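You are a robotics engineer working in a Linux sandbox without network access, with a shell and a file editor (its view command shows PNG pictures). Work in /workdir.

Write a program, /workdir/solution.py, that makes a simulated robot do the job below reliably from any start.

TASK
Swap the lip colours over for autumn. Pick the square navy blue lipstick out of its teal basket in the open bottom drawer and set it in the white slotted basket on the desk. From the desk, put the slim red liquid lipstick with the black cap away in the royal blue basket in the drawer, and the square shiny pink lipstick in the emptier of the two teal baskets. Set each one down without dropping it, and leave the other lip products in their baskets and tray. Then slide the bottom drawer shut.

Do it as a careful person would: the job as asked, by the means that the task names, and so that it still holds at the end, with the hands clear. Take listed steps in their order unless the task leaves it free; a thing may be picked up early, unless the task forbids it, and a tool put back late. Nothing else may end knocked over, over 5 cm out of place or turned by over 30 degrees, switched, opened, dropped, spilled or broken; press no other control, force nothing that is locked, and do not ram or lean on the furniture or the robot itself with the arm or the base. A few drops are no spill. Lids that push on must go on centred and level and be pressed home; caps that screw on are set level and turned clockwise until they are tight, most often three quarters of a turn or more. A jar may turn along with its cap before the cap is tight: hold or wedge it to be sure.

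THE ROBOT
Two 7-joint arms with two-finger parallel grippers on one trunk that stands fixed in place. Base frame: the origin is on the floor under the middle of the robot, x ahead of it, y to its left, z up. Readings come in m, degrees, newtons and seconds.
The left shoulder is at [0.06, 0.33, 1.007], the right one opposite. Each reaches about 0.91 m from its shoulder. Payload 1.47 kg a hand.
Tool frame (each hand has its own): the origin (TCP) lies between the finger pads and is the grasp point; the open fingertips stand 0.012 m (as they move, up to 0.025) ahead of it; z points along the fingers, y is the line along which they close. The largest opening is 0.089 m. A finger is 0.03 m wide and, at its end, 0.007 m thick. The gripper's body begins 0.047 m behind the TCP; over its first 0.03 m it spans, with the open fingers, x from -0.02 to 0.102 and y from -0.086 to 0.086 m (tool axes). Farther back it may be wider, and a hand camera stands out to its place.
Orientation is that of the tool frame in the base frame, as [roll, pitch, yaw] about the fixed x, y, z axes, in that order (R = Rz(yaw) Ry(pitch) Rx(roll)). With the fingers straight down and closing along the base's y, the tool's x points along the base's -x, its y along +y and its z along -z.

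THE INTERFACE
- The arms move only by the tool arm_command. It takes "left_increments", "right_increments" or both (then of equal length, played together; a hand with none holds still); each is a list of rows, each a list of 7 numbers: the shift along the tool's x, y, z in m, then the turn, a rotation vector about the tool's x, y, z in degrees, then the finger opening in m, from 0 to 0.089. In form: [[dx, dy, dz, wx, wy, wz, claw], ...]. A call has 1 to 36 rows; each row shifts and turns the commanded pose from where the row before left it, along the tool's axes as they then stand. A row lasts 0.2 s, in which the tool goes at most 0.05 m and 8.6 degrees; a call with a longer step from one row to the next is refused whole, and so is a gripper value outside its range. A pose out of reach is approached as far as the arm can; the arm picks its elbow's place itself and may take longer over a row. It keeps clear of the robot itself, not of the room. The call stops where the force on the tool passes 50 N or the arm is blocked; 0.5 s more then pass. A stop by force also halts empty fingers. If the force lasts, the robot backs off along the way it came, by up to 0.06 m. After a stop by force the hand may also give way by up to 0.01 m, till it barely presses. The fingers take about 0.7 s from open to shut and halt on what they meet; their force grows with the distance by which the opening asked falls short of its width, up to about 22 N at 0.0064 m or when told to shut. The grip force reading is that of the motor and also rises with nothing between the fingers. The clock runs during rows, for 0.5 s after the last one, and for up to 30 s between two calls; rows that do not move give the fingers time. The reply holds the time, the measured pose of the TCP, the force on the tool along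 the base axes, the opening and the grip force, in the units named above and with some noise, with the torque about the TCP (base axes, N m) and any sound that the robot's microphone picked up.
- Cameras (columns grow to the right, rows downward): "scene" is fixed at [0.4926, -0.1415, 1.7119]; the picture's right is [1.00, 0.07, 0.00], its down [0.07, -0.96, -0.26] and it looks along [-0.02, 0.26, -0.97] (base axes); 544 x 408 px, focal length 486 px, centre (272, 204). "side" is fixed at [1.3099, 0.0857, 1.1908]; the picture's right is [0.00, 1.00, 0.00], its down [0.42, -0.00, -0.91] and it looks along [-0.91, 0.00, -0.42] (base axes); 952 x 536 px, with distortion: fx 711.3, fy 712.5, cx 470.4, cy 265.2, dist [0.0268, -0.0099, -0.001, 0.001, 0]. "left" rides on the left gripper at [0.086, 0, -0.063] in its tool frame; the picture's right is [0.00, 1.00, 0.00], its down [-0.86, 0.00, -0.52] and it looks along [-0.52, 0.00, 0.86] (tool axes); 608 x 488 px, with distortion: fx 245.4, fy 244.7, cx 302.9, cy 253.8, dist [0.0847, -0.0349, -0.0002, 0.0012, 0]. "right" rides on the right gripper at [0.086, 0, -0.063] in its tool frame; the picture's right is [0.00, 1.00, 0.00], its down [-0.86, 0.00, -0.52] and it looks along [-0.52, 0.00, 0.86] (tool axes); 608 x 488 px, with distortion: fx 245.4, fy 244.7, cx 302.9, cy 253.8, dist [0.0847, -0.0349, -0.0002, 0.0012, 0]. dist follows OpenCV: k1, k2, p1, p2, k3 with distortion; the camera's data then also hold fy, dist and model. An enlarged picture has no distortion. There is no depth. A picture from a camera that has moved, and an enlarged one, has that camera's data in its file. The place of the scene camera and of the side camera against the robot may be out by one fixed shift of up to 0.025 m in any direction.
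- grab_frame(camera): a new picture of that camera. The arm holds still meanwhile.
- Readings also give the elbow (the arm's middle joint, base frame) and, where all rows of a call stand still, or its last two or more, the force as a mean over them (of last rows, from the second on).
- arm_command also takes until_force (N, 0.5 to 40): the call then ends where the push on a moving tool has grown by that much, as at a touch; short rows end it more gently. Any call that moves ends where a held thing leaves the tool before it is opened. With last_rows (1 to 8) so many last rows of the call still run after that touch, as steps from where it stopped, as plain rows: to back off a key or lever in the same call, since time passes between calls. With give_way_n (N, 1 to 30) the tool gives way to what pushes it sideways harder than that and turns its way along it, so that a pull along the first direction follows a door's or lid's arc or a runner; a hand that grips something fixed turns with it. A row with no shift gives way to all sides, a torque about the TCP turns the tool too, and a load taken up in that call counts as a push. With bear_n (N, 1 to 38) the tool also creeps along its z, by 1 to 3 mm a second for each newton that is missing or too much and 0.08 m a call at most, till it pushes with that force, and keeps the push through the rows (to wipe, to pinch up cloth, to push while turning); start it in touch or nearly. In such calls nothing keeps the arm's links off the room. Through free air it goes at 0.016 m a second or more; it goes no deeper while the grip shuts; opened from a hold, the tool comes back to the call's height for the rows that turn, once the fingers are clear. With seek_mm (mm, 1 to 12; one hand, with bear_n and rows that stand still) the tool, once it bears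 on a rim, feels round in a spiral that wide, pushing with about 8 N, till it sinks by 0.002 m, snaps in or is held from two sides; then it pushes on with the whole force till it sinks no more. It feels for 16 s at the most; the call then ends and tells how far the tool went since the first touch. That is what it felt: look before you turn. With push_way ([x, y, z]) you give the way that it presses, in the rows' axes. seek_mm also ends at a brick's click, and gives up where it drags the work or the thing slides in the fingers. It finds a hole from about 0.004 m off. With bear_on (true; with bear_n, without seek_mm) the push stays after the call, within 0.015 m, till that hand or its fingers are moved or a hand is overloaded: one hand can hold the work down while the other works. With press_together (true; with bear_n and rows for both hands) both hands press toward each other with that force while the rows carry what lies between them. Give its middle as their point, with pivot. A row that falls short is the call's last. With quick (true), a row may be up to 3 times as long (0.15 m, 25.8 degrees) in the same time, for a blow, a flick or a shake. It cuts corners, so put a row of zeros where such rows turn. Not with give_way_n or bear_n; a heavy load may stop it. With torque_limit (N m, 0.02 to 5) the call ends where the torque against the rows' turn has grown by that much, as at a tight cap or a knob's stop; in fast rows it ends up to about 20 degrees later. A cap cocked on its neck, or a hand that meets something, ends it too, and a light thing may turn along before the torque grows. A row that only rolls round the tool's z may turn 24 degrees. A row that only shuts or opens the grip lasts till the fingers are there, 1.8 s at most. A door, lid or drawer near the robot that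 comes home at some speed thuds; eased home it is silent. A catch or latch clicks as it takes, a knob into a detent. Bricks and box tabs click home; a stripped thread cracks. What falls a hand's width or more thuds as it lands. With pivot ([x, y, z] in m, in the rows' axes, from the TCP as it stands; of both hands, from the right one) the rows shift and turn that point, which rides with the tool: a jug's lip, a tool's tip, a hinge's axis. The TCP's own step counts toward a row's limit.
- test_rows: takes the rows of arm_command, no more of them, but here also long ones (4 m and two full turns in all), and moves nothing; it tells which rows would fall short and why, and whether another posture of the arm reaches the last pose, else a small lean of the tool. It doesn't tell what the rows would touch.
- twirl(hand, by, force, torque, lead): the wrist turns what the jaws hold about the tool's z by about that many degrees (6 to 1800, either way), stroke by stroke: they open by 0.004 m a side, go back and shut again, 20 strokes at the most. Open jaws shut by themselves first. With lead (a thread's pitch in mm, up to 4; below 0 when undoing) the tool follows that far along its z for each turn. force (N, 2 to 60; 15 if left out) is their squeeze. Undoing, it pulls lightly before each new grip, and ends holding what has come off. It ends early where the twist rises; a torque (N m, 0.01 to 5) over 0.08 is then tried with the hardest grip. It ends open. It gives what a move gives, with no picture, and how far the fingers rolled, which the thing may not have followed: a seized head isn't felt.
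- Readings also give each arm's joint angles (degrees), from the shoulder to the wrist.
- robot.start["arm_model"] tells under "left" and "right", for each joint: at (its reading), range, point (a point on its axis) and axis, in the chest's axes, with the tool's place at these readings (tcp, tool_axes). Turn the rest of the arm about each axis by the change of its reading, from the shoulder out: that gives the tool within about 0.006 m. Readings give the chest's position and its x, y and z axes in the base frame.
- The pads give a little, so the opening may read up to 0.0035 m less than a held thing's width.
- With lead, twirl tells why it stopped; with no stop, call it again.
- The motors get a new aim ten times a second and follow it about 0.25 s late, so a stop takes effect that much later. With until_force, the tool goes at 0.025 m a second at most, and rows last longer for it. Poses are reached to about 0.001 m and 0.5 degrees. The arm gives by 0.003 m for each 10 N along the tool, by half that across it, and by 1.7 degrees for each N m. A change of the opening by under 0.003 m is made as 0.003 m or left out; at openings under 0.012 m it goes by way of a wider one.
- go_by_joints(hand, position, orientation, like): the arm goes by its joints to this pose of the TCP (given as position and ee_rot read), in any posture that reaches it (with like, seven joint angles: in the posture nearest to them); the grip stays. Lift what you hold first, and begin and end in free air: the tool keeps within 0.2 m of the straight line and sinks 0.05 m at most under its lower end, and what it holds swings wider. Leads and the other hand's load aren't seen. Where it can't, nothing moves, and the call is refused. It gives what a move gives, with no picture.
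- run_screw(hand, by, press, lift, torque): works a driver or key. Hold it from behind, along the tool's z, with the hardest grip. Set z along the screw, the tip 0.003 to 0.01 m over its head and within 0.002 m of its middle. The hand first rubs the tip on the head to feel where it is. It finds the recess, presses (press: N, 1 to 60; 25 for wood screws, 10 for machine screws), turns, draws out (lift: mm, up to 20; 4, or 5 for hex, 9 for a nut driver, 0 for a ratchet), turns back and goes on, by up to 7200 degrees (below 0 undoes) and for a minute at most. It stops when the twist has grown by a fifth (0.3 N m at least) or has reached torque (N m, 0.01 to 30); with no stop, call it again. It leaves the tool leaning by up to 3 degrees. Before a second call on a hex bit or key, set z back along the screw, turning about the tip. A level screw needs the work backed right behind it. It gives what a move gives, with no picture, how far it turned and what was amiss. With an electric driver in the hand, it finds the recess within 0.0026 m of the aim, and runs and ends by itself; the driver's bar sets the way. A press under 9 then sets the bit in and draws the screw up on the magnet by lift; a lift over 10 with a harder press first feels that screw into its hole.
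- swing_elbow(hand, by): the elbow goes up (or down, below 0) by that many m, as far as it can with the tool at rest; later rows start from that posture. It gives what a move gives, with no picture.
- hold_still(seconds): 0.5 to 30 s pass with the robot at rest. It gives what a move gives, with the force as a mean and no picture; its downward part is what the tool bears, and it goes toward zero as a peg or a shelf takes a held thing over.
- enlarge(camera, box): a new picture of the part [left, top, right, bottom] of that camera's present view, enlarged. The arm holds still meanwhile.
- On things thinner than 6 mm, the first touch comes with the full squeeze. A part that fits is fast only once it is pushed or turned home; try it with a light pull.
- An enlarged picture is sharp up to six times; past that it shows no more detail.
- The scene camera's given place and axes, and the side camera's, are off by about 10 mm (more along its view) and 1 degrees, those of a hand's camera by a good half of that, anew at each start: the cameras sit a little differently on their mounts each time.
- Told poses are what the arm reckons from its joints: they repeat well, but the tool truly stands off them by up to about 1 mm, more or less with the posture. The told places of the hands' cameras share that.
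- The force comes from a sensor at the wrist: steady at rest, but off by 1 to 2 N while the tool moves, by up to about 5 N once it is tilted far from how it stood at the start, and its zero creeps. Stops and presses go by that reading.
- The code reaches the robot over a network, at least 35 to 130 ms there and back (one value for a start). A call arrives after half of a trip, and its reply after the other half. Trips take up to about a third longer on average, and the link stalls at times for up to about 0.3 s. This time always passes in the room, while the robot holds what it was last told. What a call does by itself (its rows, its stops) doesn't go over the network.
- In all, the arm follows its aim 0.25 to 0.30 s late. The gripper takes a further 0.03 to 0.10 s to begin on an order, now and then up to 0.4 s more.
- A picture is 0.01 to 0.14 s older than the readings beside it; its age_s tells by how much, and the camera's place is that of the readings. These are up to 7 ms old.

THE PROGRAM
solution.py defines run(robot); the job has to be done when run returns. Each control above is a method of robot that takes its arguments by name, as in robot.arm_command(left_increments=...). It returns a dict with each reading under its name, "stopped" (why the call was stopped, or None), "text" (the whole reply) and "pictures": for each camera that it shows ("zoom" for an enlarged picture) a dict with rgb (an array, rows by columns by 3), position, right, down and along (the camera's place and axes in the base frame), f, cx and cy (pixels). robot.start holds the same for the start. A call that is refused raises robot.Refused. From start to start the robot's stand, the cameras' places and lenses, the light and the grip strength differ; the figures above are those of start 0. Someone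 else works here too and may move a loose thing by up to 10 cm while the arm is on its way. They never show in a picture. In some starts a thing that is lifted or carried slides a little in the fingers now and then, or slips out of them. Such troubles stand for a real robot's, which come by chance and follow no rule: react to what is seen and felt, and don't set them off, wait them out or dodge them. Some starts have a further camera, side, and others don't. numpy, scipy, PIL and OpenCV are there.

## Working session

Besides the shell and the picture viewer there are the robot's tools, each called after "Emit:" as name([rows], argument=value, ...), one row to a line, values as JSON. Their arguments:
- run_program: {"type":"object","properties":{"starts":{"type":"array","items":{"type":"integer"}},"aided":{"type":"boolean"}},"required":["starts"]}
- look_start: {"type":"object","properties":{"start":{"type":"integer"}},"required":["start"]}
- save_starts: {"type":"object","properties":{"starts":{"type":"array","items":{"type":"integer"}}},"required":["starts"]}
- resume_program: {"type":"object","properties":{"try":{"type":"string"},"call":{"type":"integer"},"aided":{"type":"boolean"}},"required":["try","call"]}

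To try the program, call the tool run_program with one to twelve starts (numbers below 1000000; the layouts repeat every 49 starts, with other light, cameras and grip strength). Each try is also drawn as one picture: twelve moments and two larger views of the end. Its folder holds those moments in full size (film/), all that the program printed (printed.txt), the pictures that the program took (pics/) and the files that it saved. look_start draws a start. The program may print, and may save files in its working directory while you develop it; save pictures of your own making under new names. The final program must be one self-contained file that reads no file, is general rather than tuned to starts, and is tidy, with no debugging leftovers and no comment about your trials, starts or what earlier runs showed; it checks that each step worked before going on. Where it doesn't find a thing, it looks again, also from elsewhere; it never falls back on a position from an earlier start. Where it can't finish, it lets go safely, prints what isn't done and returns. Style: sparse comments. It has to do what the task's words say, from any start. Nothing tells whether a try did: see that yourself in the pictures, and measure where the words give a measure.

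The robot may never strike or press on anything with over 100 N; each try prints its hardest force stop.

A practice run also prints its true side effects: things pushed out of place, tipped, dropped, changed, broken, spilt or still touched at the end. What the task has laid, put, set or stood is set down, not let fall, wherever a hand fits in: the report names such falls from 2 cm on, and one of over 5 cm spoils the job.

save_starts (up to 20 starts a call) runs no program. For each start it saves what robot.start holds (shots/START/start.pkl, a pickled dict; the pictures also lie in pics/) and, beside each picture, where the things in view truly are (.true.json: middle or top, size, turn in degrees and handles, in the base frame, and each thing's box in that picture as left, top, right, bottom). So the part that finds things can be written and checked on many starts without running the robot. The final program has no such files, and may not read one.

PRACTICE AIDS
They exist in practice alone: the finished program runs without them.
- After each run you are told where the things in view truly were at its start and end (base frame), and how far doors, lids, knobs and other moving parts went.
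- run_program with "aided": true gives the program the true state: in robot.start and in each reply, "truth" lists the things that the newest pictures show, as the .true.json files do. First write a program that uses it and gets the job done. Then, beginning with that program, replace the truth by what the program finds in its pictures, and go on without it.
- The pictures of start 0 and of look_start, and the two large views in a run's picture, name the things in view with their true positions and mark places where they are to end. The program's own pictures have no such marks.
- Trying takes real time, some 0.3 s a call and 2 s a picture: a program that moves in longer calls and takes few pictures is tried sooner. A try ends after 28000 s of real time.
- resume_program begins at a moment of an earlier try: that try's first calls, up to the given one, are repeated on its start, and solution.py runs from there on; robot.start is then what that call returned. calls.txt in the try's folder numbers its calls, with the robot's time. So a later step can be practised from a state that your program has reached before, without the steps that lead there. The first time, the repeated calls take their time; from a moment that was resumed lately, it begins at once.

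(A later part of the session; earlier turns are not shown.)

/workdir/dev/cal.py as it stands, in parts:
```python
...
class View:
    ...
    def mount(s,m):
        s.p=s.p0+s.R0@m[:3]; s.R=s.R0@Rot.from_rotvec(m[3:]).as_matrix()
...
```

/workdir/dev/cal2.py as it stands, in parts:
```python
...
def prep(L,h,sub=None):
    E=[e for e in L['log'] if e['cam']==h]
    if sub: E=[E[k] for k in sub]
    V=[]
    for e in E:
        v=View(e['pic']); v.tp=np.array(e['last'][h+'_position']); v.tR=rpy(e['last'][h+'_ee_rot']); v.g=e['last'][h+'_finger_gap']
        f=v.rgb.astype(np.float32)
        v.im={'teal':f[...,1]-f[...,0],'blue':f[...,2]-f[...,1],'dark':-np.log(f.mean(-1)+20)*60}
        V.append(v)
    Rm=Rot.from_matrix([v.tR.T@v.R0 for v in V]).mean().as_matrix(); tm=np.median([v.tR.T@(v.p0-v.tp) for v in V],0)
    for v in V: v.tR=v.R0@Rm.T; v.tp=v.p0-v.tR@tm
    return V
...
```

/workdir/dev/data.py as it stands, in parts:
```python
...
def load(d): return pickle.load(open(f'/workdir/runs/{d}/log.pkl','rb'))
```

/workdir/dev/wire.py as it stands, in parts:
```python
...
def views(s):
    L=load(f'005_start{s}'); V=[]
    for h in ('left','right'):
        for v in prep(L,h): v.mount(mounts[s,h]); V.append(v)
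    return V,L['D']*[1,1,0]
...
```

```bash
mkdir -p /workdir/src; cd /workdir/src; cat > a_base.py <<'E'
"""Swap three lipsticks between the desk and the open drawer, then slide the drawer shut.

Everything is located with the hand cameras, whose mounts are first calibrated on the basket
rims and the fingers. Grips and set-downs are chosen for reach and clearance, and end by touch.
"""
import itertools
from dataclasses import dataclass, replace
from functools import cached_property

import cv2
import numpy as np
from scipy import ndimage
from scipy.optimize import least_squares, minimize
from scipy.spatial import cKDTree
from scipy.spatial.transform import Rotation

UP = np.array([0.0, 0.0, 1.0])
FINGERS_DOWN = np.diag([1.0, -1.0, -1.0])
CORNERS = np.array(list(itertools.product((-1.0, 1.0), repeat=3)))
OPEN = 0.089

# Sizes of the things, in metres.
RIM_HALF = {'teal': (0.0625, 0.0795), 'blue': (0.0595, 0.0785), 'white': (0.0625, 0.0795)}
BASKET_DEPTH = 0.0535
BASKET_TAPER = 0.0115
BASKET_BASE = 0.002
DRAWER_FLOOR = 0.008
DRAWER_TOP = 0.075
DRAWER_HALF_WIDTH = 0.146
DRAWER_LIP = 0.009
DRAWER_PITCH = 0.096
HANDLE = (0.047, 0.027, 0.042)  # half width, reach beyond the rim, height over the desk
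CABINET = (0.165, 0.40, 0.315)  # half width, depth, height with what lies on it
RAIL_HEIGHT = 0.087
RAIL_SETBACK = 0.010

TYPICAL_WOOD = np.array([0.18, -0.19])  # log(R/G), log(B/G)


class Trouble(Exception):
    """A step did not work out."""


def turn(axis, degrees):
    return Rotation.from_euler(axis, degrees, degrees=True).as_matrix()


def unit(v):
    return v / np.maximum(np.linalg.norm(v, axis=-1, keepdims=True), 1e-9)


def wrap(degrees):
    return (degrees + 180.0) % 360.0 - 180.0


def heading(v):
    return np.degrees(np.arctan2(v[1], v[0]))


def ramp(x, zero, one):
    return np.clip((x - zero) / (one - zero), 0.0, 1.0)


def span(low, high, step):
    return np.linspace(low, high, int(np.ceil(abs(high - low) / step)) + 1)


def lattice(xs, ys, zs):
    return np.stack(np.meshgrid(xs, ys, zs, indexing='ij'), -1).reshape(-1, 3)


def level_grid(centre, half, step):
    """A level grid of points around centre; rows run along y and columns along x."""
    ticks = np.arange(-round(half / step), round(half / step) + 1) * step
    x, y = np.meshgrid(ticks, ticks)
    return centre + np.stack([x, y, np.zeros_like(x)], -1)


def box_distance(points, centre, half):
    d = np.abs(points - centre) - half
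    return np.linalg.norm(np.maximum(d, 0), axis=-1) + np.minimum(d.max(-1), 0)


def segment_distance(points, a, b):
    a, b = np.asarray(a), np.asarray(b)
    t = np.clip((points - a) @ (b - a) / ((b - a) @ (b - a)), 0, 1)
    return np.linalg.norm(points - a - t[:, None] * (b - a), axis=1)


@dataclass
class Pose:
    p: np.ndarray
    R: np.ndarray

    def world(self, points):
        return np.asarray(points) @ self.R.T + self.p

    def local(self, points):
        return (np.asarray(points) - self.p) @ self.R

    def shifted(self, by):
        return Pose(self.p + by, self.R)

    def backed(self, distance):
        return self.shifted(-distance * self.R[:, 2])

    def carry(self, inner):
        return Pose(self.world(inner.p), self.R @ inner.R)


# ---------------------------------------------------------------- the gripper's shape

HAND_BOXES = np.array([
    [[0.000, 0.0, -0.067], [0.028, 0.052, 0.020]],
    [[0.000, 0.0, -0.120], [0.037, 0.052, 0.035]],
    [[-0.040, 0.0, -0.098], [0.015, 0.019, 0.024]],
    [[0.087, 0.0, -0.064], [0.016, 0.022, 0.017]],
    [[0.055, 0.0, -0.090], [0.025, 0.008, 0.022]]])


def knuckle_angle(gap):
    return np.arcsin((gap / 2 - 0.009) / 0.055)


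def tip_ahead(gap):
    return 0.055 * np.cos(knuckle_angle(gap)) - 0.0305


def fingertip_corners(gap):
    return lattice([-0.015, 0.015], [-gap / 2 - 0.007, gap / 2 + 0.007], [tip_ahead(gap)])


def finger_links(gap):
    """One finger as bars in the tool's yz plane: start, end, radius, half width along x."""
    pad, tip, angle = gap / 2, tip_ahead(gap), knuckle_angle(gap) + 0.44
    elbow = (0.035 + 0.0506 * np.sin(angle), -0.091 + 0.0506 * np.cos(angle))
    return [((pad + 0.0035, tip - 0.002), (pad + 0.0035, tip - 0.040), 0.0035, 0.015),
            ((pad + 0.0080, tip - 0.015), (pad + 0.0085, tip - 0.040), 0.0050, 0.015),
            ((pad + 0.0110, tip - 0.046), (pad + 0.0260, tip - 0.061), 0.0060, 0.017),
            ((pad + 0.0260, tip - 0.061), elbow, 0.0050, 0.008),
            (elbow, (0.035, -0.091), 0.0050, 0.008)]


def hand_distance(points, gap):
    """Distance from points in the tool frame to the gripper and wrist."""
    side = np.c_[np.abs(points[:, 1]), points[:, 2]]
    parts = [box_distance(points, centre, half) for centre, half in HAND_BOXES]
    parts.append(segment_distance(points, (0, 0, -0.185), (0, 0, -0.26)) - 0.052)
    for a, b, radius, half in finger_links(gap):
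        across, along = segment_distance(side, a, b) - radius, np.abs(points[:, 0]) - half
        parts.append(np.hypot(np.maximum(across, 0), np.maximum(along, 0))
                     + np.minimum(np.maximum(across, along), 0))
    return np.min(parts, axis=0)


def finger_edges(gap):
    """Points on the fingers' outline in the hand camera, with outward normals and tangents."""
    pad, tip, rows = gap / 2, tip_ahead(gap), []
    for s in (1, -1):
        rows += [([0.015, s * (pad + 0.0075), tip + z], [0, s, 0], [0, 0, 1])
                 for z in np.linspace(-0.0095, -0.0035, 4)]
        rows += [([x, s * pad, tip - 0.0012], [0, 0, 1], [1, 0, 0])
                 for x in np.linspace(-0.009, 0.009, 7)]
        rows += [([-0.0144, s * pad, tip + z], [-1, 0, 0], [0, 0, 1])
                 for z in np.linspace(-0.0295, -0.0055, 7)]
        rows += [([0.0133, s * (pad + y), tip + 0.0005], [1, 0, 0], [0, 1, 0])
                 for y in np.linspace(0.003, 0.005, 3)]
    return np.array(rows, float).transpose(1, 0, 2)


E
cat > b_view.py <<'E'
# ---------------------------------------------------------------- pictures

# Likelihoods from a = log(R/G) and b = log(B/G), both relative to the desk, and log brightness.
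COLOURS = {
    'teal': lambda a, b, v: ramp(a, -0.5, -0.8) * ramp(b, 0.25, 0.38) * ramp(b, 0.74, 0.64),
    'blue': lambda a, b, v: ramp(a, -0.6, -0.9) * ramp(b, 0.64, 0.74),
    'white': lambda a, b, v: ramp(b - a, 0.08, 0.24) * ramp(abs(a + b), 0.16, 0.08) * ramp(v, 4.5, 4.8),
    'navy': lambda a, b, v: np.maximum(ramp(b, 0.42, 0.58) * ramp(a + b, -0.3, 0.1),
                                       ramp(b, 0.35, 0.5) * ramp(v, 3.55, 3.15) * ramp(a, -1.6, -1.2)),
    'red': lambda a, b, v: ramp(a, 0.25, 0.65) * ramp(b, 0.0, 0.1),
    'black': lambda a, b, v: ramp(v, 4.8, 4.45) * ramp(a, -0.02, -0.12) * ramp(a, -0.7, -0.4) * ramp(b, 0.45, 0.3),
    'pink': lambda a, b, v: np.maximum(ramp(a + b, 0.06, 0.17) * ramp(a, 0.95, 0.6) * ramp(a, -0.3, -0.15)
                                       * ramp(v, 4.0, 4.3), 0.7 * ramp(v, 5.45, 5.54) * ramp(a + b, -0.02, 0.04)),
}


class Camera:
    """What has been learnt about one camera: the error of its mount and the desk's colour."""

    def __init__(self):
        self.mount = np.zeros(6)
        self.wood = TYPICAL_WOOD
        self.calibrated = False


class View:
    def __init__(self, picture, camera, tool=None, gap=OPEN):
        self.rgb = np.asarray(picture['rgb'], np.float32)
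        self.camera, self.tool, self.gap = camera, tool, gap
        axes = np.array([picture['right'], picture['down'], picture['along']], float).T
        self.told = Pose(np.array(picture['position'], float), Rotation.from_matrix(axes).as_matrix())
        self.focal = np.array([picture['f'], picture.get('fy', picture['f'])])
        self.centre = np.array([picture['cx'], picture['cy']]) - 0.5
        self.dist = np.array(picture.get('dist', np.zeros(5)), float)
        self.likelihoods = {}
        self.set_mount(camera.mount)

    def set_mount(self, mount):
        self.pose = self.told.carry(Pose(mount[:3], Rotation.from_rotvec(mount[3:]).as_matrix()))

    def project(self, points):
        q = self.pose.local(points)
        depth = np.maximum(q[..., 2], 1e-3)
        x, y = np.clip(q[..., 0] / depth, -9, 9), np.clip(q[..., 1] / depth, -9, 9)
        r2 = np.minimum(x * x + y * y, 2.9)
        k1, k2, p1, p2, k3 = self.dist
        gain = 1 + r2 * (k1 + r2 * (k2 + r2 * k3))
        return np.stack([x * gain + 2 * p1 * x * y + p2 * (r2 + 2 * x * x),
                         y * gain + p1 * (r2 + 2 * y * y) + 2 * p2 * x * y], -1) * self.focal + self.centre

    def rays(self, pixels):
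        matrix = np.array([[self.focal[0], 0, self.centre[0]], [0, self.focal[1], self.centre[1]], [0, 0, 1]])
        flat = cv2.undistortPoints(np.array(pixels, float).reshape(-1, 1, 2), matrix, self.dist)[:, 0]
        return unit(np.c_[flat, np.ones(len(flat))]) @ self.pose.R.T

    def on_level(self, pixels, z):
        rays = self.rays(pixels)
        return self.pose.p + rays * (z - self.pose.p[2]) / np.minimum(rays[:, 2:], -0.05)

    def sample(self, image, points):
        return read_pixels(image, self.project(points))

    @cached_property
    def logs(self):
        r, g, b = np.log(cv2.GaussianBlur(self.rgb, (0, 0), 0.7) + 4).transpose(2, 0, 1)
        return r - g, b - g, (r + g + b) / 3

    @cached_property
    def open_view(self):
        """1 where the gripper does not hide the room."""
        mask = np.ones(self.rgb.shape[:2], np.uint8)
        if self.tool is not None:
            for (a, b, radius, half), s in itertools.product(finger_links(self.gap)[:4], (1, -1)):
                ends = np.array([[0, s * y, z] for y, z in (a, b)])[:, None]
                box = (ends + CORNERS * [half + 0.001, radius + 0.001, radius]).reshape(-1, 3)
                outline = cv2.convexHull(self.project(self.tool.world(box)).round().astype(np.int32))
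                cv2.fillConvexPoly(mask, outline, 0)
            mask[int(0.9 * len(mask)):] = 0
        return mask.astype(np.float32)

    def colour(self, name):
        key = (name, *self.camera.wood)
        if key not in self.likelihoods:
            a, b, value = self.logs
            found = COLOURS[name](a - self.camera.wood[0], b - self.camera.wood[1], value)
            self.likelihoods[key] = (found * self.open_view).astype(np.float32)
        return self.likelihoods[key]

    def contrast(self, name):
        """An image that falls steeply across the outer edge of a thing of that kind."""
        r, g, b = self.rgb.transpose(2, 0, 1)
        if name == 'finger':
            return -60 * np.log((r + g + b) / 3 + 20)
        if name in ('white', 'grey'):
            return 2 * (b - r * float(np.exp(self.camera.wood[1] - self.camera.wood[0])))
        return g - r if name == 'teal' else b - g


def read_pixels(image, pixels):
    at = np.atleast_3d(pixels if pixels.ndim == 3 else pixels[None]).astype(np.float32)
    values = cv2.remap(image, at[..., 0], at[..., 1], cv2.INTER_LINEAR)
    return values if pixels.ndim == 3 else values[0]


def seek_edges(view, image, points, normals, tangents, reach):
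    """Finds the steepest outward fall of image within reach pixels of each model edge point."""
    at = view.project(points)
    along = unit(view.project(points + 1e-3 * tangents) - at)
    out = along[:, ::-1] * [1, -1]
    out *= np.sign(((view.project(points + 1e-3 * normals) - at) * out).sum(1, keepdims=True))
    steps = np.arange(-reach - 1, reach + 1.01, 0.25)
    lines = at[:, None] + steps[:, None] * out[:, None]
    profile = np.mean([read_pixels(image, lines + k * along[:, None]) for k in (-1, 0, 1)], axis=0)
    fall, steps = profile[:, :-8] - profile[:, 8:], steps[4:-4]
    best = (fall * (1 - 0.3 * (steps / reach) ** 2)).argmax(1)
    peak = fall[np.arange(len(fall)), best]
    weight = np.maximum(fall - 0.6 * peak[:, None], 0) * (np.abs(steps - steps[best][:, None]) < 1.6)
    offset = weight @ steps / np.maximum(weight.sum(1), 1e-6)
    return at + offset[:, None] * out, out, peak > 10


def blended(views, name, points):
    """The mean likelihood of a colour at points over the views that see them, and their count."""
    seen = sum(view.sample(view.open_view, points) for view in views)
    total = sum(view.sample(view.colour(name), points) for view in views)
    return total / np.maximum(seen, 0.5), seen


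# ---------------------------------------------------------------- baskets and drawer

@dataclass(eq=False)
class Basket:
    kind: str
    pose: Pose  # middle of the rim; y runs along the long side

    @property
    def half(self):
        return np.array(RIM_HALF[self.kind])

    @property
    def floor(self):
        return self.pose.p[2] - BASKET_DEPTH

    def holds(self, point, margin=0.0):
        return bool(np.all(np.abs(self.pose.local(point)[:2]) < self.half - margin))

    def outline(self):
        points, normals = [], []
        for k in range(4):
            out, along = self.half if k % 2 == 0 else self.half[::-1]
            side = turn('z', 90 * k)
            points += [side @ [out, t * (along - 0.018), 0] for t in np.linspace(-1, 1, 10)]
            normals += [side[:, 0]] * 10
        return np.array(points), np.array(normals)

    def walls(self):
        rings = []
        for depth in span(0, BASKET_DEPTH, 0.005):
            x, y = self.half - 0.002 - BASKET_TAPER * depth / BASKET_DEPTH
            ring = np.vstack([lattice([-x, x], span(-y, y, 0.005), [-depth]),
                              lattice(span(-x, x, 0.005), [-y, y], [-depth])])
            core = np.clip(ring, [0.011 - x, 0.011 - y, -1], [x - 0.011, y - 0.011, 1])
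            rings.append(core + 0.011 * unit(ring - core))
        return self.pose.world(np.vstack(rings))


@dataclass(eq=False)
class Drawer:
    pose: Pose  # middle of the front rim's outer edge; y points out of the cabinet
    travel: float = 0.0
    kind = 'grey'

    def outline(self):
        front = lattice(span(-0.12, 0.12, 0.01), [0], [0])
        sides = lattice([-DRAWER_HALF_WIDTH, DRAWER_HALF_WIDTH], span(-0.26, -0.03, 0.012), [0])
        normals = np.vstack([np.tile([0, 1.0, 0], (len(front), 1)), unit(sides * [1, 0, 0])])
        return np.vstack([front, sides]), normals

    def holds(self, point, margin=0.0):
        x, y, _ = self.pose.local(point)
        return abs(x) < DRAWER_HALF_WIDTH - margin and y < -margin


def fit_rims(views, things, camera=None, free_height=False, reaches=(12, 7, 4, 2.5)):
    """Fits the poses of rims, and the mount of a camera if given, to the edges in the views.

    Returns for each thing the share of its visible rim that was matched."""
    outlines = [thing.outline() for thing in things]
    starts = [thing.pose for thing in things]
    shared = 6 * (camera is not None) + free_height
    x = np.zeros(shared + 3 * len(things))
    if camera is not None:
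        x[:6] = camera.mount

    def apply(values):
        if camera is not None:
            for view in views:
                view.set_mount(values[:6])
        rise = values[shared - 1] if free_height else 0.0
        return [Pose(start.p + [dx, dy, rise], turn('z', np.degrees(spin)) @ start.R)
                for start, (dx, dy, spin) in zip(starts, values[shared:].reshape(-1, 3))]

    def misses(values):
        poses = apply(values)
        return [weight * ((view.project((view.tool if k is None else poses[k]).world(model)) - at) * out).sum(1)
                for view, k, model, at, out, weight in matches]

    for reach in reaches:
        poses, matches, visible = apply(x), [], np.zeros(len(things))
        for view in views:
            for k, (thing, pose, (model, normals)) in enumerate(zip(things, poses, outlines)):
                points, normals = pose.world(model), normals @ pose.R.T
                at, out, found = seek_edges(view, view.contrast(thing.kind), points, normals,
                                            np.cross(UP, normals), reach)
                sight = view.pose.p - points
                shown = ((sight * normals).sum(1) < 0.18 * sight[:, 2]) & (read_pixels(view.open_view, at + 3 * out) > 0.99)
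                visible[k] += shown.sum()
                matches.append((view, k, model[shown & found], at[shown & found], out[shown & found], 1.0))
            if camera is not None:
                model, normals, tangents = finger_edges(view.gap)
                at, out, found = seek_edges(view, view.contrast('finger'), view.tool.world(model),
                                            normals @ view.tool.R.T, tangents @ view.tool.R.T, 1.7 * reach)
                matches.append((view, None, model[found], at[found], out[found], 0.5))
        spread = np.full(len(x), 0.05)
        if camera is not None:
            spread[:6] = [0.006] * 3 + [0.012] * 3
        x = least_squares(lambda values: np.r_[np.concatenate(misses(values)) * 5 / reach, values / spread],
                          x, loss='cauchy', x_scale=0.001, max_nfev=12).x
    matched = np.zeros(len(things))
    for match, miss in zip(matches, misses(x)):
        if match[1] is not None:
            matched[match[1]] += (np.abs(miss) < 1.0).sum()
    for thing, pose in zip(things, apply(x)):
        thing.pose = pose
    if camera is not None:
        camera.mount = x[:6]
    return matched / np.maximum(visible, 20)


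def filled_mask(view, kinds, grid):
    mask = view.sample(sum(view.colour(kind) for kind in kinds), grid) > 0.5
    return ndimage.binary_fill_holes(mask)


def rim_height(views, centre):
    """The level on which the drawer's coloured baskets have the same outline in all views."""
    def agreement(z):
        grid = level_grid(np.r_[centre[:2], z], 0.22, 0.003)
        masks = [filled_mask(view, ('teal', 'blue'), grid) for view in views]
        seen = [view.sample(view.open_view, grid) > 0.99 for view in views]
        pairs = list(itertools.combinations(range(len(views)), 2))
        both = sum((masks[i] & masks[j]).sum() for i, j in pairs)
        either = sum(((masks[i] | masks[j]) & seen[i] & seen[j]).sum() for i, j in pairs)
        return both / max(either, 1)

    return max(centre[2] + np.arange(-0.06, 0.1, 0.005), key=agreement)


def basket_guesses(views, kind, centre, half, count):
    """The best places for a basket-shaped patch of its colour on the level of centre."""
    step = 0.003
    grid = level_grid(centre, half, step)
    seen = sum(view.sample(view.open_view, grid) for view in views)
    image = sum(filled_mask(view, (kind,), grid) for view in views) / np.maximum(seen, 1)
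    image = image.astype(np.float32)
    patch, angles, scores = level_grid(np.zeros(3), 0.115, step), np.arange(0, 180, 4.0), []
    for angle in angles:
        d = box_distance((patch @ turn('z', angle))[..., :2], 0, np.array(RIM_HALF[kind]) - 0.012) - 0.012
        inner, band, around = d < 0, (d < 0) & (d > -0.01), (d > 0) & (d < 0.01)
        kernel = 0.5 * inner / inner.sum() + 0.5 * band / band.sum() - 0.7 * around / around.sum()
        scores.append(cv2.filter2D(image, -1, kernel.astype(np.float32), borderType=cv2.BORDER_CONSTANT))
    scores, guesses = np.array(scores), []
    for _ in range(count):
        k, row, column = np.unravel_index(scores.argmax(), scores.shape)
        if scores[k, row, column] < 0.25:
            break
        guesses.append(Basket(kind, Pose(grid[row, column], turn('z', angles[k]))))
        scores[:, np.linalg.norm(grid - grid[row, column], axis=-1) < 0.11] = -1
    return guesses


def find_drawer(views, baskets, desk):
    """Finds the grey rim around the baskets; the teal ones stand side by side at its front."""
    teal = [basket.pose.p for basket in baskets if basket.kind == 'teal']
    blue = next(basket.pose.p for basket in baskets if basket.kind == 'blue')
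    middle, across = np.mean(teal, axis=0), unit(teal[0] - teal[1])
    if np.cross(UP, across) @ (middle - blue) < 0:
        across = -across
    frame = Pose(np.r_[middle[:2], desk + DRAWER_TOP - 0.0035], turn('z', heading(across)))
    guesses = [Drawer(Pose(frame.world([dx, dy, 0]), frame.R)) for dx in (-0.012, 0.012) for dy in (0.095, 0.12)]
    shares = [fit_rims(views, [guess])[0] for guess in guesses]
    return guesses[int(np.argmax(shares))] if max(shares) > 0.4 else None


def measure_travel(views, drawer, desk):
    """How far the drawer stands out: up to the first bright rail that crosses its whole width."""
    ys = np.arange(-0.18, -0.42, -0.001)
    grid = lattice(span(-0.125, 0.125, 0.005), ys, [desk + RAIL_HEIGHT - drawer.pose.p[2]])
    grid = drawer.pose.world(grid).reshape(-1, len(ys), 3)
    found = []
    for view in views:
        seen = view.sample(view.open_view, grid) > 0.99
        value = np.where(seen, view.sample(view.logs[2], grid), np.nan)
        rise = value[:, 4:] - value[:, :-4]
        count = np.isfinite(rise).sum(0)
        score = np.minimum(np.nan_to_num(rise), 0.5).sum(0) / np.maximum(count, 1) * (count > 20)
        strong = np.flatnonzero(score > 0.35)
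        if len(strong):
            edge = strong[strong < strong[0] + 6]
            found.append(-ys[2:-2][edge].mean() - RAIL_SETBACK)
    return float(np.median(found)) if found else None


E
cat > c_item.py <<'E'
# ---------------------------------------------------------------- lipsticks

@dataclass(eq=False)
class Lipstick:
    name: str
    length: float
    width: float
    parts: tuple  # colour, from, to (along its length), width
    pose: Pose = None  # z points up; x runs along it when it lies
    upright: bool = False
    quality: float = 0.0

    @property
    def half(self):
        w, length = self.width / 2, self.length / 2
        return np.array([w, w, length] if self.upright else [length, w, w])

    def surface(self):
        return self.pose.world(lattice(*[span(-h, h, 0.006) for h in self.half]))

    def patches(self, top_only=False):
        """The corners of each coloured part, in its own frame."""
        for colour, low, high, width in self.parts:
            box = CORNERS * [(high - low) / 2, width / 2, width / 2] + [(high + low) / 2, 0, 0]
            box = box[:, ::-1] if self.upright else box
            yield colour, box[box[:, 2] > 0] if top_only else box


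def depth_inside(pixels, corners):
    """How far pixels lie inside the convex hull of the projected corners."""
    hull = cv2.convexHull(corners.astype(np.float32))[:, 0].astype(float)
    inward = unit(np.roll(hull, -1, axis=0) - hull)[:, ::-1] * [-1, 1]
    return (pixels @ inward.T - (hull * inward).sum(1)).min(1)


class Silhouette:
    """Scores poses of a lipstick, near its present one, by the colours that it would cover."""

    def __init__(self, item, views, top_only=False, margin=0.014):
        self.patches = []
        for view, (colour, corners) in itertools.product(views, item.patches(top_only)):
            points = item.pose.world(corners)
            scale = view.focal[0] / np.linalg.norm(points.mean(0) - view.pose.p)
            outline, stride = view.project(points), max(1, int(scale * item.width / 16))
            low = np.maximum(outline.min(0) - margin * scale, 0).astype(int)
            high = np.minimum(outline.max(0) + margin * scale, view.rgb.shape[1::-1]).astype(int)
            pixels = lattice(range(low[0], high[0], stride), range(low[1], high[1], stride), [0])[:, :2].astype(int)
            depth = depth_inside(pixels, outline)
            near = (depth > -margin * scale) & (view.open_view[pixels[:, 1], pixels[:, 0]] > 0)
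            area = cv2.contourArea(cv2.convexHull(outline.astype(np.float32))) / stride ** 2
            if (depth[near] > 0).sum() > max(0.3 * area, 12):
                values = view.colour(colour)[pixels[near, 1], pixels[near, 0]]
                self.patches.append((view, corners, pixels[near].astype(float), values, area, scale))

    def score(self, pose):
        return sum(ramp(depth_inside(pixels, view.project(pose.world(corners))), -1, 1) @ (2 * values - 1) / area
                   for view, corners, pixels, values, area, _ in self.patches) / max(len(self.patches), 1)

    def quality(self, pose):
        """1 when the outline is full of its colour and its surroundings have none of it."""
        marks = []
        for view, corners, pixels, values, _, scale in self.patches:
            depth = depth_inside(pixels, view.project(pose.world(corners))) / scale
            inside, around = depth > 0, (depth < -0.002) & (depth > -0.008)
            marks.append(values[inside].mean() - values[around].mean() if inside.any() and around.any() else 0)
        return float(np.mean(marks)) if marks else 0.0

    def fit(self, place, steps, stiffness=0.0):
        """The best of the poses place(values), searched from zero with the given first steps."""
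        def cost(u):
            return stiffness * u @ u - self.score(place(u * steps))

        simplex = np.vstack([np.zeros(len(steps)), np.eye(len(steps))])
        best = minimize(cost, simplex[0], method='Nelder-Mead',
                        options=dict(initial_simplex=simplex, xatol=0.02, fatol=5e-4, maxfev=70 * len(steps)))
        return place(best.x * steps)


def refine(item, views, top_only=False, loose=False):
    """Fits a lipstick's place and heading; when loose, also its height and slope."""
    steps = np.array([0.004, 0.004, 12.0 if item.upright else 6.0] + [0.005, 6.0] * loose)
    for _ in range(2):
        def place(values, start=item.pose):
            dx, dy, spin, rise, slope = np.r_[values, 0, 0][:5]
            return Pose(start.p + [dx, dy, rise], turn('z', spin) @ start.R @ turn('y', slope))

        silhouette = Silhouette(item, views, top_only)
        item = replace(item, pose=silhouette.fit(place, steps))
    return replace(item, quality=Silhouette(item, views, top_only).quality(item.pose))


def lipstick_guesses(item, view, levels):
    """Rough poses from each patch of the lipstick's main colour, resting on each level."""
    colour, low, high, _ = item.parts[0]
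    mask = cv2.morphologyEx((view.colour(colour) > 0.5).astype(np.uint8), cv2.MORPH_CLOSE, np.ones((5, 5)))
    count, labels, stats, _ = cv2.connectedComponentsWithStats(mask)
    for label in sorted(range(1, count), key=lambda k: -stats[k, cv2.CC_STAT_AREA])[:8]:
        if stats[label, cv2.CC_STAT_AREA] < 30:
            break
        pixels = np.argwhere(labels == label)[:, ::-1]
        pixels = pixels[::max(1, len(pixels) // 300)]
        for level in levels:
            points = view.on_level(pixels, level + item.width / 2)
            middle = points.mean(0)
            along = heading(np.linalg.eigh(np.cov(points[:, :2].T))[1][:, 1])
            for angle in (along, along + 180) if len(item.parts) > 1 else (along,):
                frame = turn('z', angle)
                yield replace(item, upright=False, pose=Pose(middle - frame[:, 0] * (low + high) / 2, frame))
            if len(item.parts) == 1:
                for height, angle in itertools.product((0.5, 1.0), (0, 30, 60)):
                    middle = view.on_level(pixels, level + height * item.length).mean(0)
                    middle[2] = level + item.length / 2
                    yield replace(item, upright=True, pose=Pose(middle, turn('z', angle)))


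E
cd /workdir/dev; cat > t2.py <<'E'
import sys,time,pickle
src=''.join(open(f'/workdir/src/{n}.py').read() for n in ('a_base','b_view','c_item'))
exec(compile(src,'src','exec'))
np.set_printoptions(precision=1,suppress=True,linewidth=190)
def mk(e,h,cam):
    l=e['last']; return View(e['pic'],cam,Pose(np.array(l[h+'_position']),turn('xyz',l[h+'_ee_rot'])),l[h+'_finger_gap'])
navy=Lipstick('navy',0.066,0.02,(('navy',-0.033,0.033,0.02),))
pink=Lipstick('pink',0.065,0.02,(('pink',-0.0325,0.0325,0.02),))
red=Lipstick('red',0.1155,0.015,(('red',-0.014,0.054,0.010),('black',-0.0578,-0.0145,0.015)))
for s in (0,1,2,3,11,7):
    L=pickle.load(open(f'../runs/005_start{s}/log.pkl','rb')); D=L['D']*[1,1,0]
    for h,sub,dv in (('left',[0,1,2,4],[5,6]),('right',[0,1,2,3],[4,5])):
        t=time.time()
        cam=Camera(); A=[mk(e,h,cam) for e in L['log'] if e['cam']==h]; V=[A[k] for k in sub]
        z=rim_height(V,D+[-0.02,0.05,0.75]); c=np.r_[D[:2]+[-0.02,0.05],z]
        B=basket_guesses(V,'teal',c,0.25,2)+basket_guesses(V,'blue',c,0.25,1)
        B.sort(key=lambda b:(b.kind!='teal',b.pose.p[0]))
        g=np.array([b.pose.p-D for b in B])[:,:2].ravel()*1000
        sh=fit_rims(V,B,cam,True,(16,10,5,3,2.5))
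        for v in A: v.set_mount(cam.mount)
        desk=B[0].floor-0.01
        P=D+lattice(span(-.14,.14,.005),span(.23,.5,.005),[desk])
        cam.wood=np.median(np.vstack([np.c_[v.sample(v.logs[0],P),v.sample(v.logs[1],P)][v.sample(v.open_view,P)>0.99] for v in V]),0)
        dr=find_drawer(V,B,desk)
        print(s,h,'z0',round(z,3),g,'->',np.array([b.pose.p-D for b in B])[:,:2].ravel()*1000,round(desk,4),np.round(sh,2).tolist(),'drawer',(dr.pose.p-D)*1000,round(heading(dr.pose.R[:,0]),1),measure_travel(V,dr,desk),round(time.time()-t,1))
        W=basket_guesses([A[k] for k in dv],'white',D+[0.05,0.4,desk+0.0555],0.3,3)
        print('   white',[( (fit_rims([A[k] for k in dv],[w]).round(2).tolist()),((w.pose.p-D)*1000).round(1).tolist(),round(heading(w.pose.R[:,0]),1)) for w in W])
        for it,vs,lv,tr in ((navy,[0,2],0.73,(-0.096,0.069)),(red,dv,0.72,(-0.09,0.3253)),(pink,dv,0.72,(-0.02,0.343))):
            t=time.time(); vs=[A[k] for k in vs]
            G=[g for v in vs for g in lipstick_guesses(it,v,[desk+lv-0.72])]
            G.sort(key=lambda g:-Silhouette(g,vs).quality(g.pose))
            R=sorted([refine(g,vs) for g in G[:4]],key=lambda g:-g.quality); r=R[0]
            o=[x.quality for x in R if np.linalg.norm(x.pose.p-r.pose.p)>0.03]
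            print('   ',it.name,r.upright,(r.pose.p-D-[*tr,0])[:2]*1000,round(heading(r.pose.R[:,0])%(90 if r.upright else 360),1),round(r.quality,2),np.round(o,2).tolist(),len(G),round(time.time()-t,1),end=';')
        print()
E
python3 t2.py
```

```text
0 left z0 0.785 [-68.  98.  67.  95. -56. -67.] -> [-67.8 100.5  63.3  96.8 -56.1 -62.3] 0.7202 [0.97, 0.98, 1.0] drawer [  4.1 195.8 791.7] 0.0 0.3185000000000001 1.3
   white [([1.0], [121.2, 383.3, 775.7], np.float64(90.0)), ([0.59], [-67.2, 585.6, 775.7], np.float64(90.1))]
    navy False [-0.1 -1.8] 72.5 0.78 [] 112 0.7;    red False [ 0.2 -1.1] 90.4 0.77 [0.45, 0.45] 4 0.6;    pink True [ 0.7 -0.3] 84.5 0.58 [0.51] 77 0.4;
0 right z0 0.785 [-68. 101.  67.  98. -56. -61.] -> [-67.9 100.6  63.2  96.2 -56.6 -63. ] 0.7196 [0.94, 0.99, 0.99] drawer [  4.1 195.5 791.1] -0.2 0.31725000000000014 1.3
   white [([1.0], [122.1, 383.1, 775.1], np.float64(89.9)), ([0.15], [-118.7, 505.1, 775.1], np.float64(0.0)), ([0.75], [293.6, 410.2, 775.1], np.float64(-0.3))]
    navy False [ 0.3 -0.7] 71.8 0.77 [] 84 0.5;    red False [ 1.6 -0.6] 90.3 0.64 [0.37, 0.37] 16 0.7;    pink True [ 0.4 -0.2] 12.6 0.89 [] 98 0.6;
1 left z0 0.79 [-68. 101.  64.  98. -59. -61.] -> [-67.9 100.7  63.   96.7 -56.2 -63.6] 0.7202 [1.0, 1.0, 1.0] drawer [  3.8 195.3 791.7] 0.1 0.3185000000000001 1.2
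   white [([1.0], [120.2, 383.0, 775.7], np.float64(90.0)), ([0.1], [87.0, 126.4, 775.7], np.float64(94.1))]
    navy False [ 0.  -1.9] 72.5 0.78 [] 112 0.6;    red False [-0.6 -0.8] 90.4 0.75 [0.43, 0.43] 6 0.5;    pink True [ 0.1 -1. ] 83.9 0.53 [0.53, 0.52] 77 0.5;
1 right z0 0.775 [-74. 101.  73.  98. -56. -73.] -> [-67.5  99.9  63.7  95.5 -56.2 -64. ] 0.7203 [1.0, 1.0, 1.0] drawer [  4.5 194.8 791.8] -0.1 0.3190000000000001 1.4
   white [([1.0], [121.3, 382.3, 775.8], np.float64(89.9)), ([0.55], [275.8, 427.1, 775.8], np.float64(89.1))]
    navy False [ 0.5 -2.1] 71.8 0.78 [] 112 0.6;    red False [ 1.7 -0.9] 90.5 0.65 [0.36, 0.36] 10 0.7;    pink True [ 0.5 -0.6] 10.0 0.91 [] 84 0.6;
2 left z0 0.78 [-71. 101.  73.  95. -53. -64.] -> [-67.1 101.4  63.9  98.5 -54.3 -62. ] 0.7191 [1.0, 0.99, 1.0] drawer [ -1.1 196.6 790.6] 0.5 0.3175000000000001 1.3
   white [([0.22], [8.5, 587.1, 774.6], np.float64(90.5))]
    navy False [ 1.1 -0.8] 73.1 0.73 [] 112 0.6;    red False [-0.5  0.3] 91.3 0.6 [0.31, 0.31] 4 0.5;    pink False [285.2 141. ] 184.5 0.51 [0.27, 0.24] 77 0.4;
2 right z0 0.785 [-68.  98.  58.  95. -56. -58.] -> [-67.9 100.   63.   95.8 -56.6 -63.9] 0.7202 [1.0, 0.93, 1.0] drawer [  4.1 194.7 791.7] -0.1 0.3187500000000001 1.3
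   white [([1.0], [120.0, 382.3, 775.7], np.float64(89.9)), ([0.3], [-118.5, 507.8, 775.7], np.float64(-2.5)), ([0.3], [294.3, 482.3, 775.7], np.float64(3.2))]
    navy False [-0.2 -2. ] 72.1 0.79 [] 112 0.6;    red False [ 1.6 -1.2] 91.0 0.55 [0.3, 0.3] 14 0.7;    pink True [-0.6 -1. ] 13.4 0.87 [] 91 0.5;
3 left z0 0.775 [-68. 101.  73.  95. -53. -67.] -> [-67.4 101.4  63.6  97.4 -56.  -62.8] 0.7193 [0.99, 0.98, 1.0] drawer [  4.2 196.1 790.8] 0.1 0.3185000000000001 1.3
   white [([1.0], [121.0, 384.4, 774.8], np.float64(90.1)), ([0.6], [-69.6, 587.6, 774.8], np.float64(90.2)), ([0.33], [39.4, 586.7, 774.8], np.float64(89.3))]
    navy False [-0.2 -1.4] 72.4 0.77 [] 112 0.5;    red False [-0.3 -0.2] 90.3 0.72 [0.43, 0.43] 4 0.4;    pink False [287.7 138.3] 183.1 0.51 [0.44, 0.43] 77 0.3;
3 right z0 0.775 [-71. 101.  67.  98. -56. -64.] -> [-68.3 100.3  62.9  97.  -55.9 -63.1] 0.7196 [0.95, 1.0, 0.99] drawer [ -2.1 195.8 791.1] 0.4 0.3180000000000001 1.2
   white [([1.0], [120.9, 384.4, 775.1], np.float64(90.4)), ([0.25], [-119.6, 508.4, 775.1], np.float64(0.2)), ([0.3], [302.7, 490.3, 775.1], np.float64(-0.1))]
    navy False [-0.3 -1.8] 72.8 0.8 [] 112 0.5;    red False [ 0.8 -1.6] 90.8 0.64 [0.39, 0.39] 10 0.7;    pink True [-0.5 -0.2] 11.9 0.9 [] 84 0.6;
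11 left z0 0.79 [-68.  98.  61.  92. -62. -58.] -> [-68.4  99.8  62.6  95.7 -56.7 -64.4] 0.7207 [1.0, 1.0, 1.0] drawer [  3.4 194.3 792.2] 0.1 0.3190000000000001 1.2
   white [([1.0], [120.7, 382.3, 776.2], np.float64(90.2))]
    navy False [-0.4 -2.3] 72.9 0.78 [] 112 0.6;    red False [-0.5 -2.1] 90.4 0.72 [0.41, 0.41] 4 0.5;    pink False [288.2 136.5] 183.1 0.53 [0.43, 0.43] 77 0.4;
11 right z0 0.8 [-68.  98.  52.  98. -59. -49.] -> [-67.8 100.6  63.6  96.6 -56.1 -62.9] 0.7199 [0.99, 1.0, 1.0] drawer [  3.9 195.6 791.4] 0.0 0.3180000000000001 1.2
   white [([1.0], [121.9, 383.6, 775.4], np.float64(90.1)), ([0.75], [296.5, 412.0, 775.4], np.float64(-0.2)), ([0.05], [-90.4, 499.1, 775.4], np.float64(140.5))]
    navy False [ 0.6 -1.2] 71.6 0.76 [0.47] 91 0.5;    red False [ 1.4 -0.8] 90.8 0.6 [0.33, 0.33] 10 0.6;    pink True [ 0.1 -0.2] 12.5 0.91 [] 84 0.5;
7 left z0 0.785 [-68. 101.  61.  98. -56. -58.] -> [-68.  100.5  62.9  97.2 -55.6 -62.9] 0.7202 [0.99, 1.0, 1.0] drawer [ -1.4 195.4 791.7] 0.3 0.3180000000000001 1.3
   white [([1.0], [119.3, 384.2, 775.7], np.float64(90.5))]
    navy False [ 0.4 -1.8] 72.4 0.75 [] 112 0.6;    red False [-1.1 -0.3] 90.7 0.67 [0.36, 0.36] 4 0.4;    pink True [0.1 0.4] 76.7 0.55 [0.53, 0.53] 84 0.3;
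7 right z0 0.775 [-68. 101.  67.  95. -59. -67.] -> [-68.4 100.1  62.6  95.9 -56.8 -63.5] 0.7198 [0.99, 1.0, 0.99] drawer [  3.3 194.9 791.3] -0.0 0.31825000000000014 1.1
   white [([0.85], [121.4, 383.7, 775.3], np.float64(89.9)), ([0.25], [295.6, 483.2, 775.3], np.float64(3.4)), ([0.05], [-95.5, 497.8, 775.3], np.float64(135.6))]
    navy False [-0.  -1.5] 72.0 0.76 [0.47] 91 0.4;    red False [ 1.7 -1.3] 90.6 0.54 [0.27, 0.27] 8 0.6;    pink True [ 0.1 -1. ] 12.7 0.87 [] 84 0.5;
```

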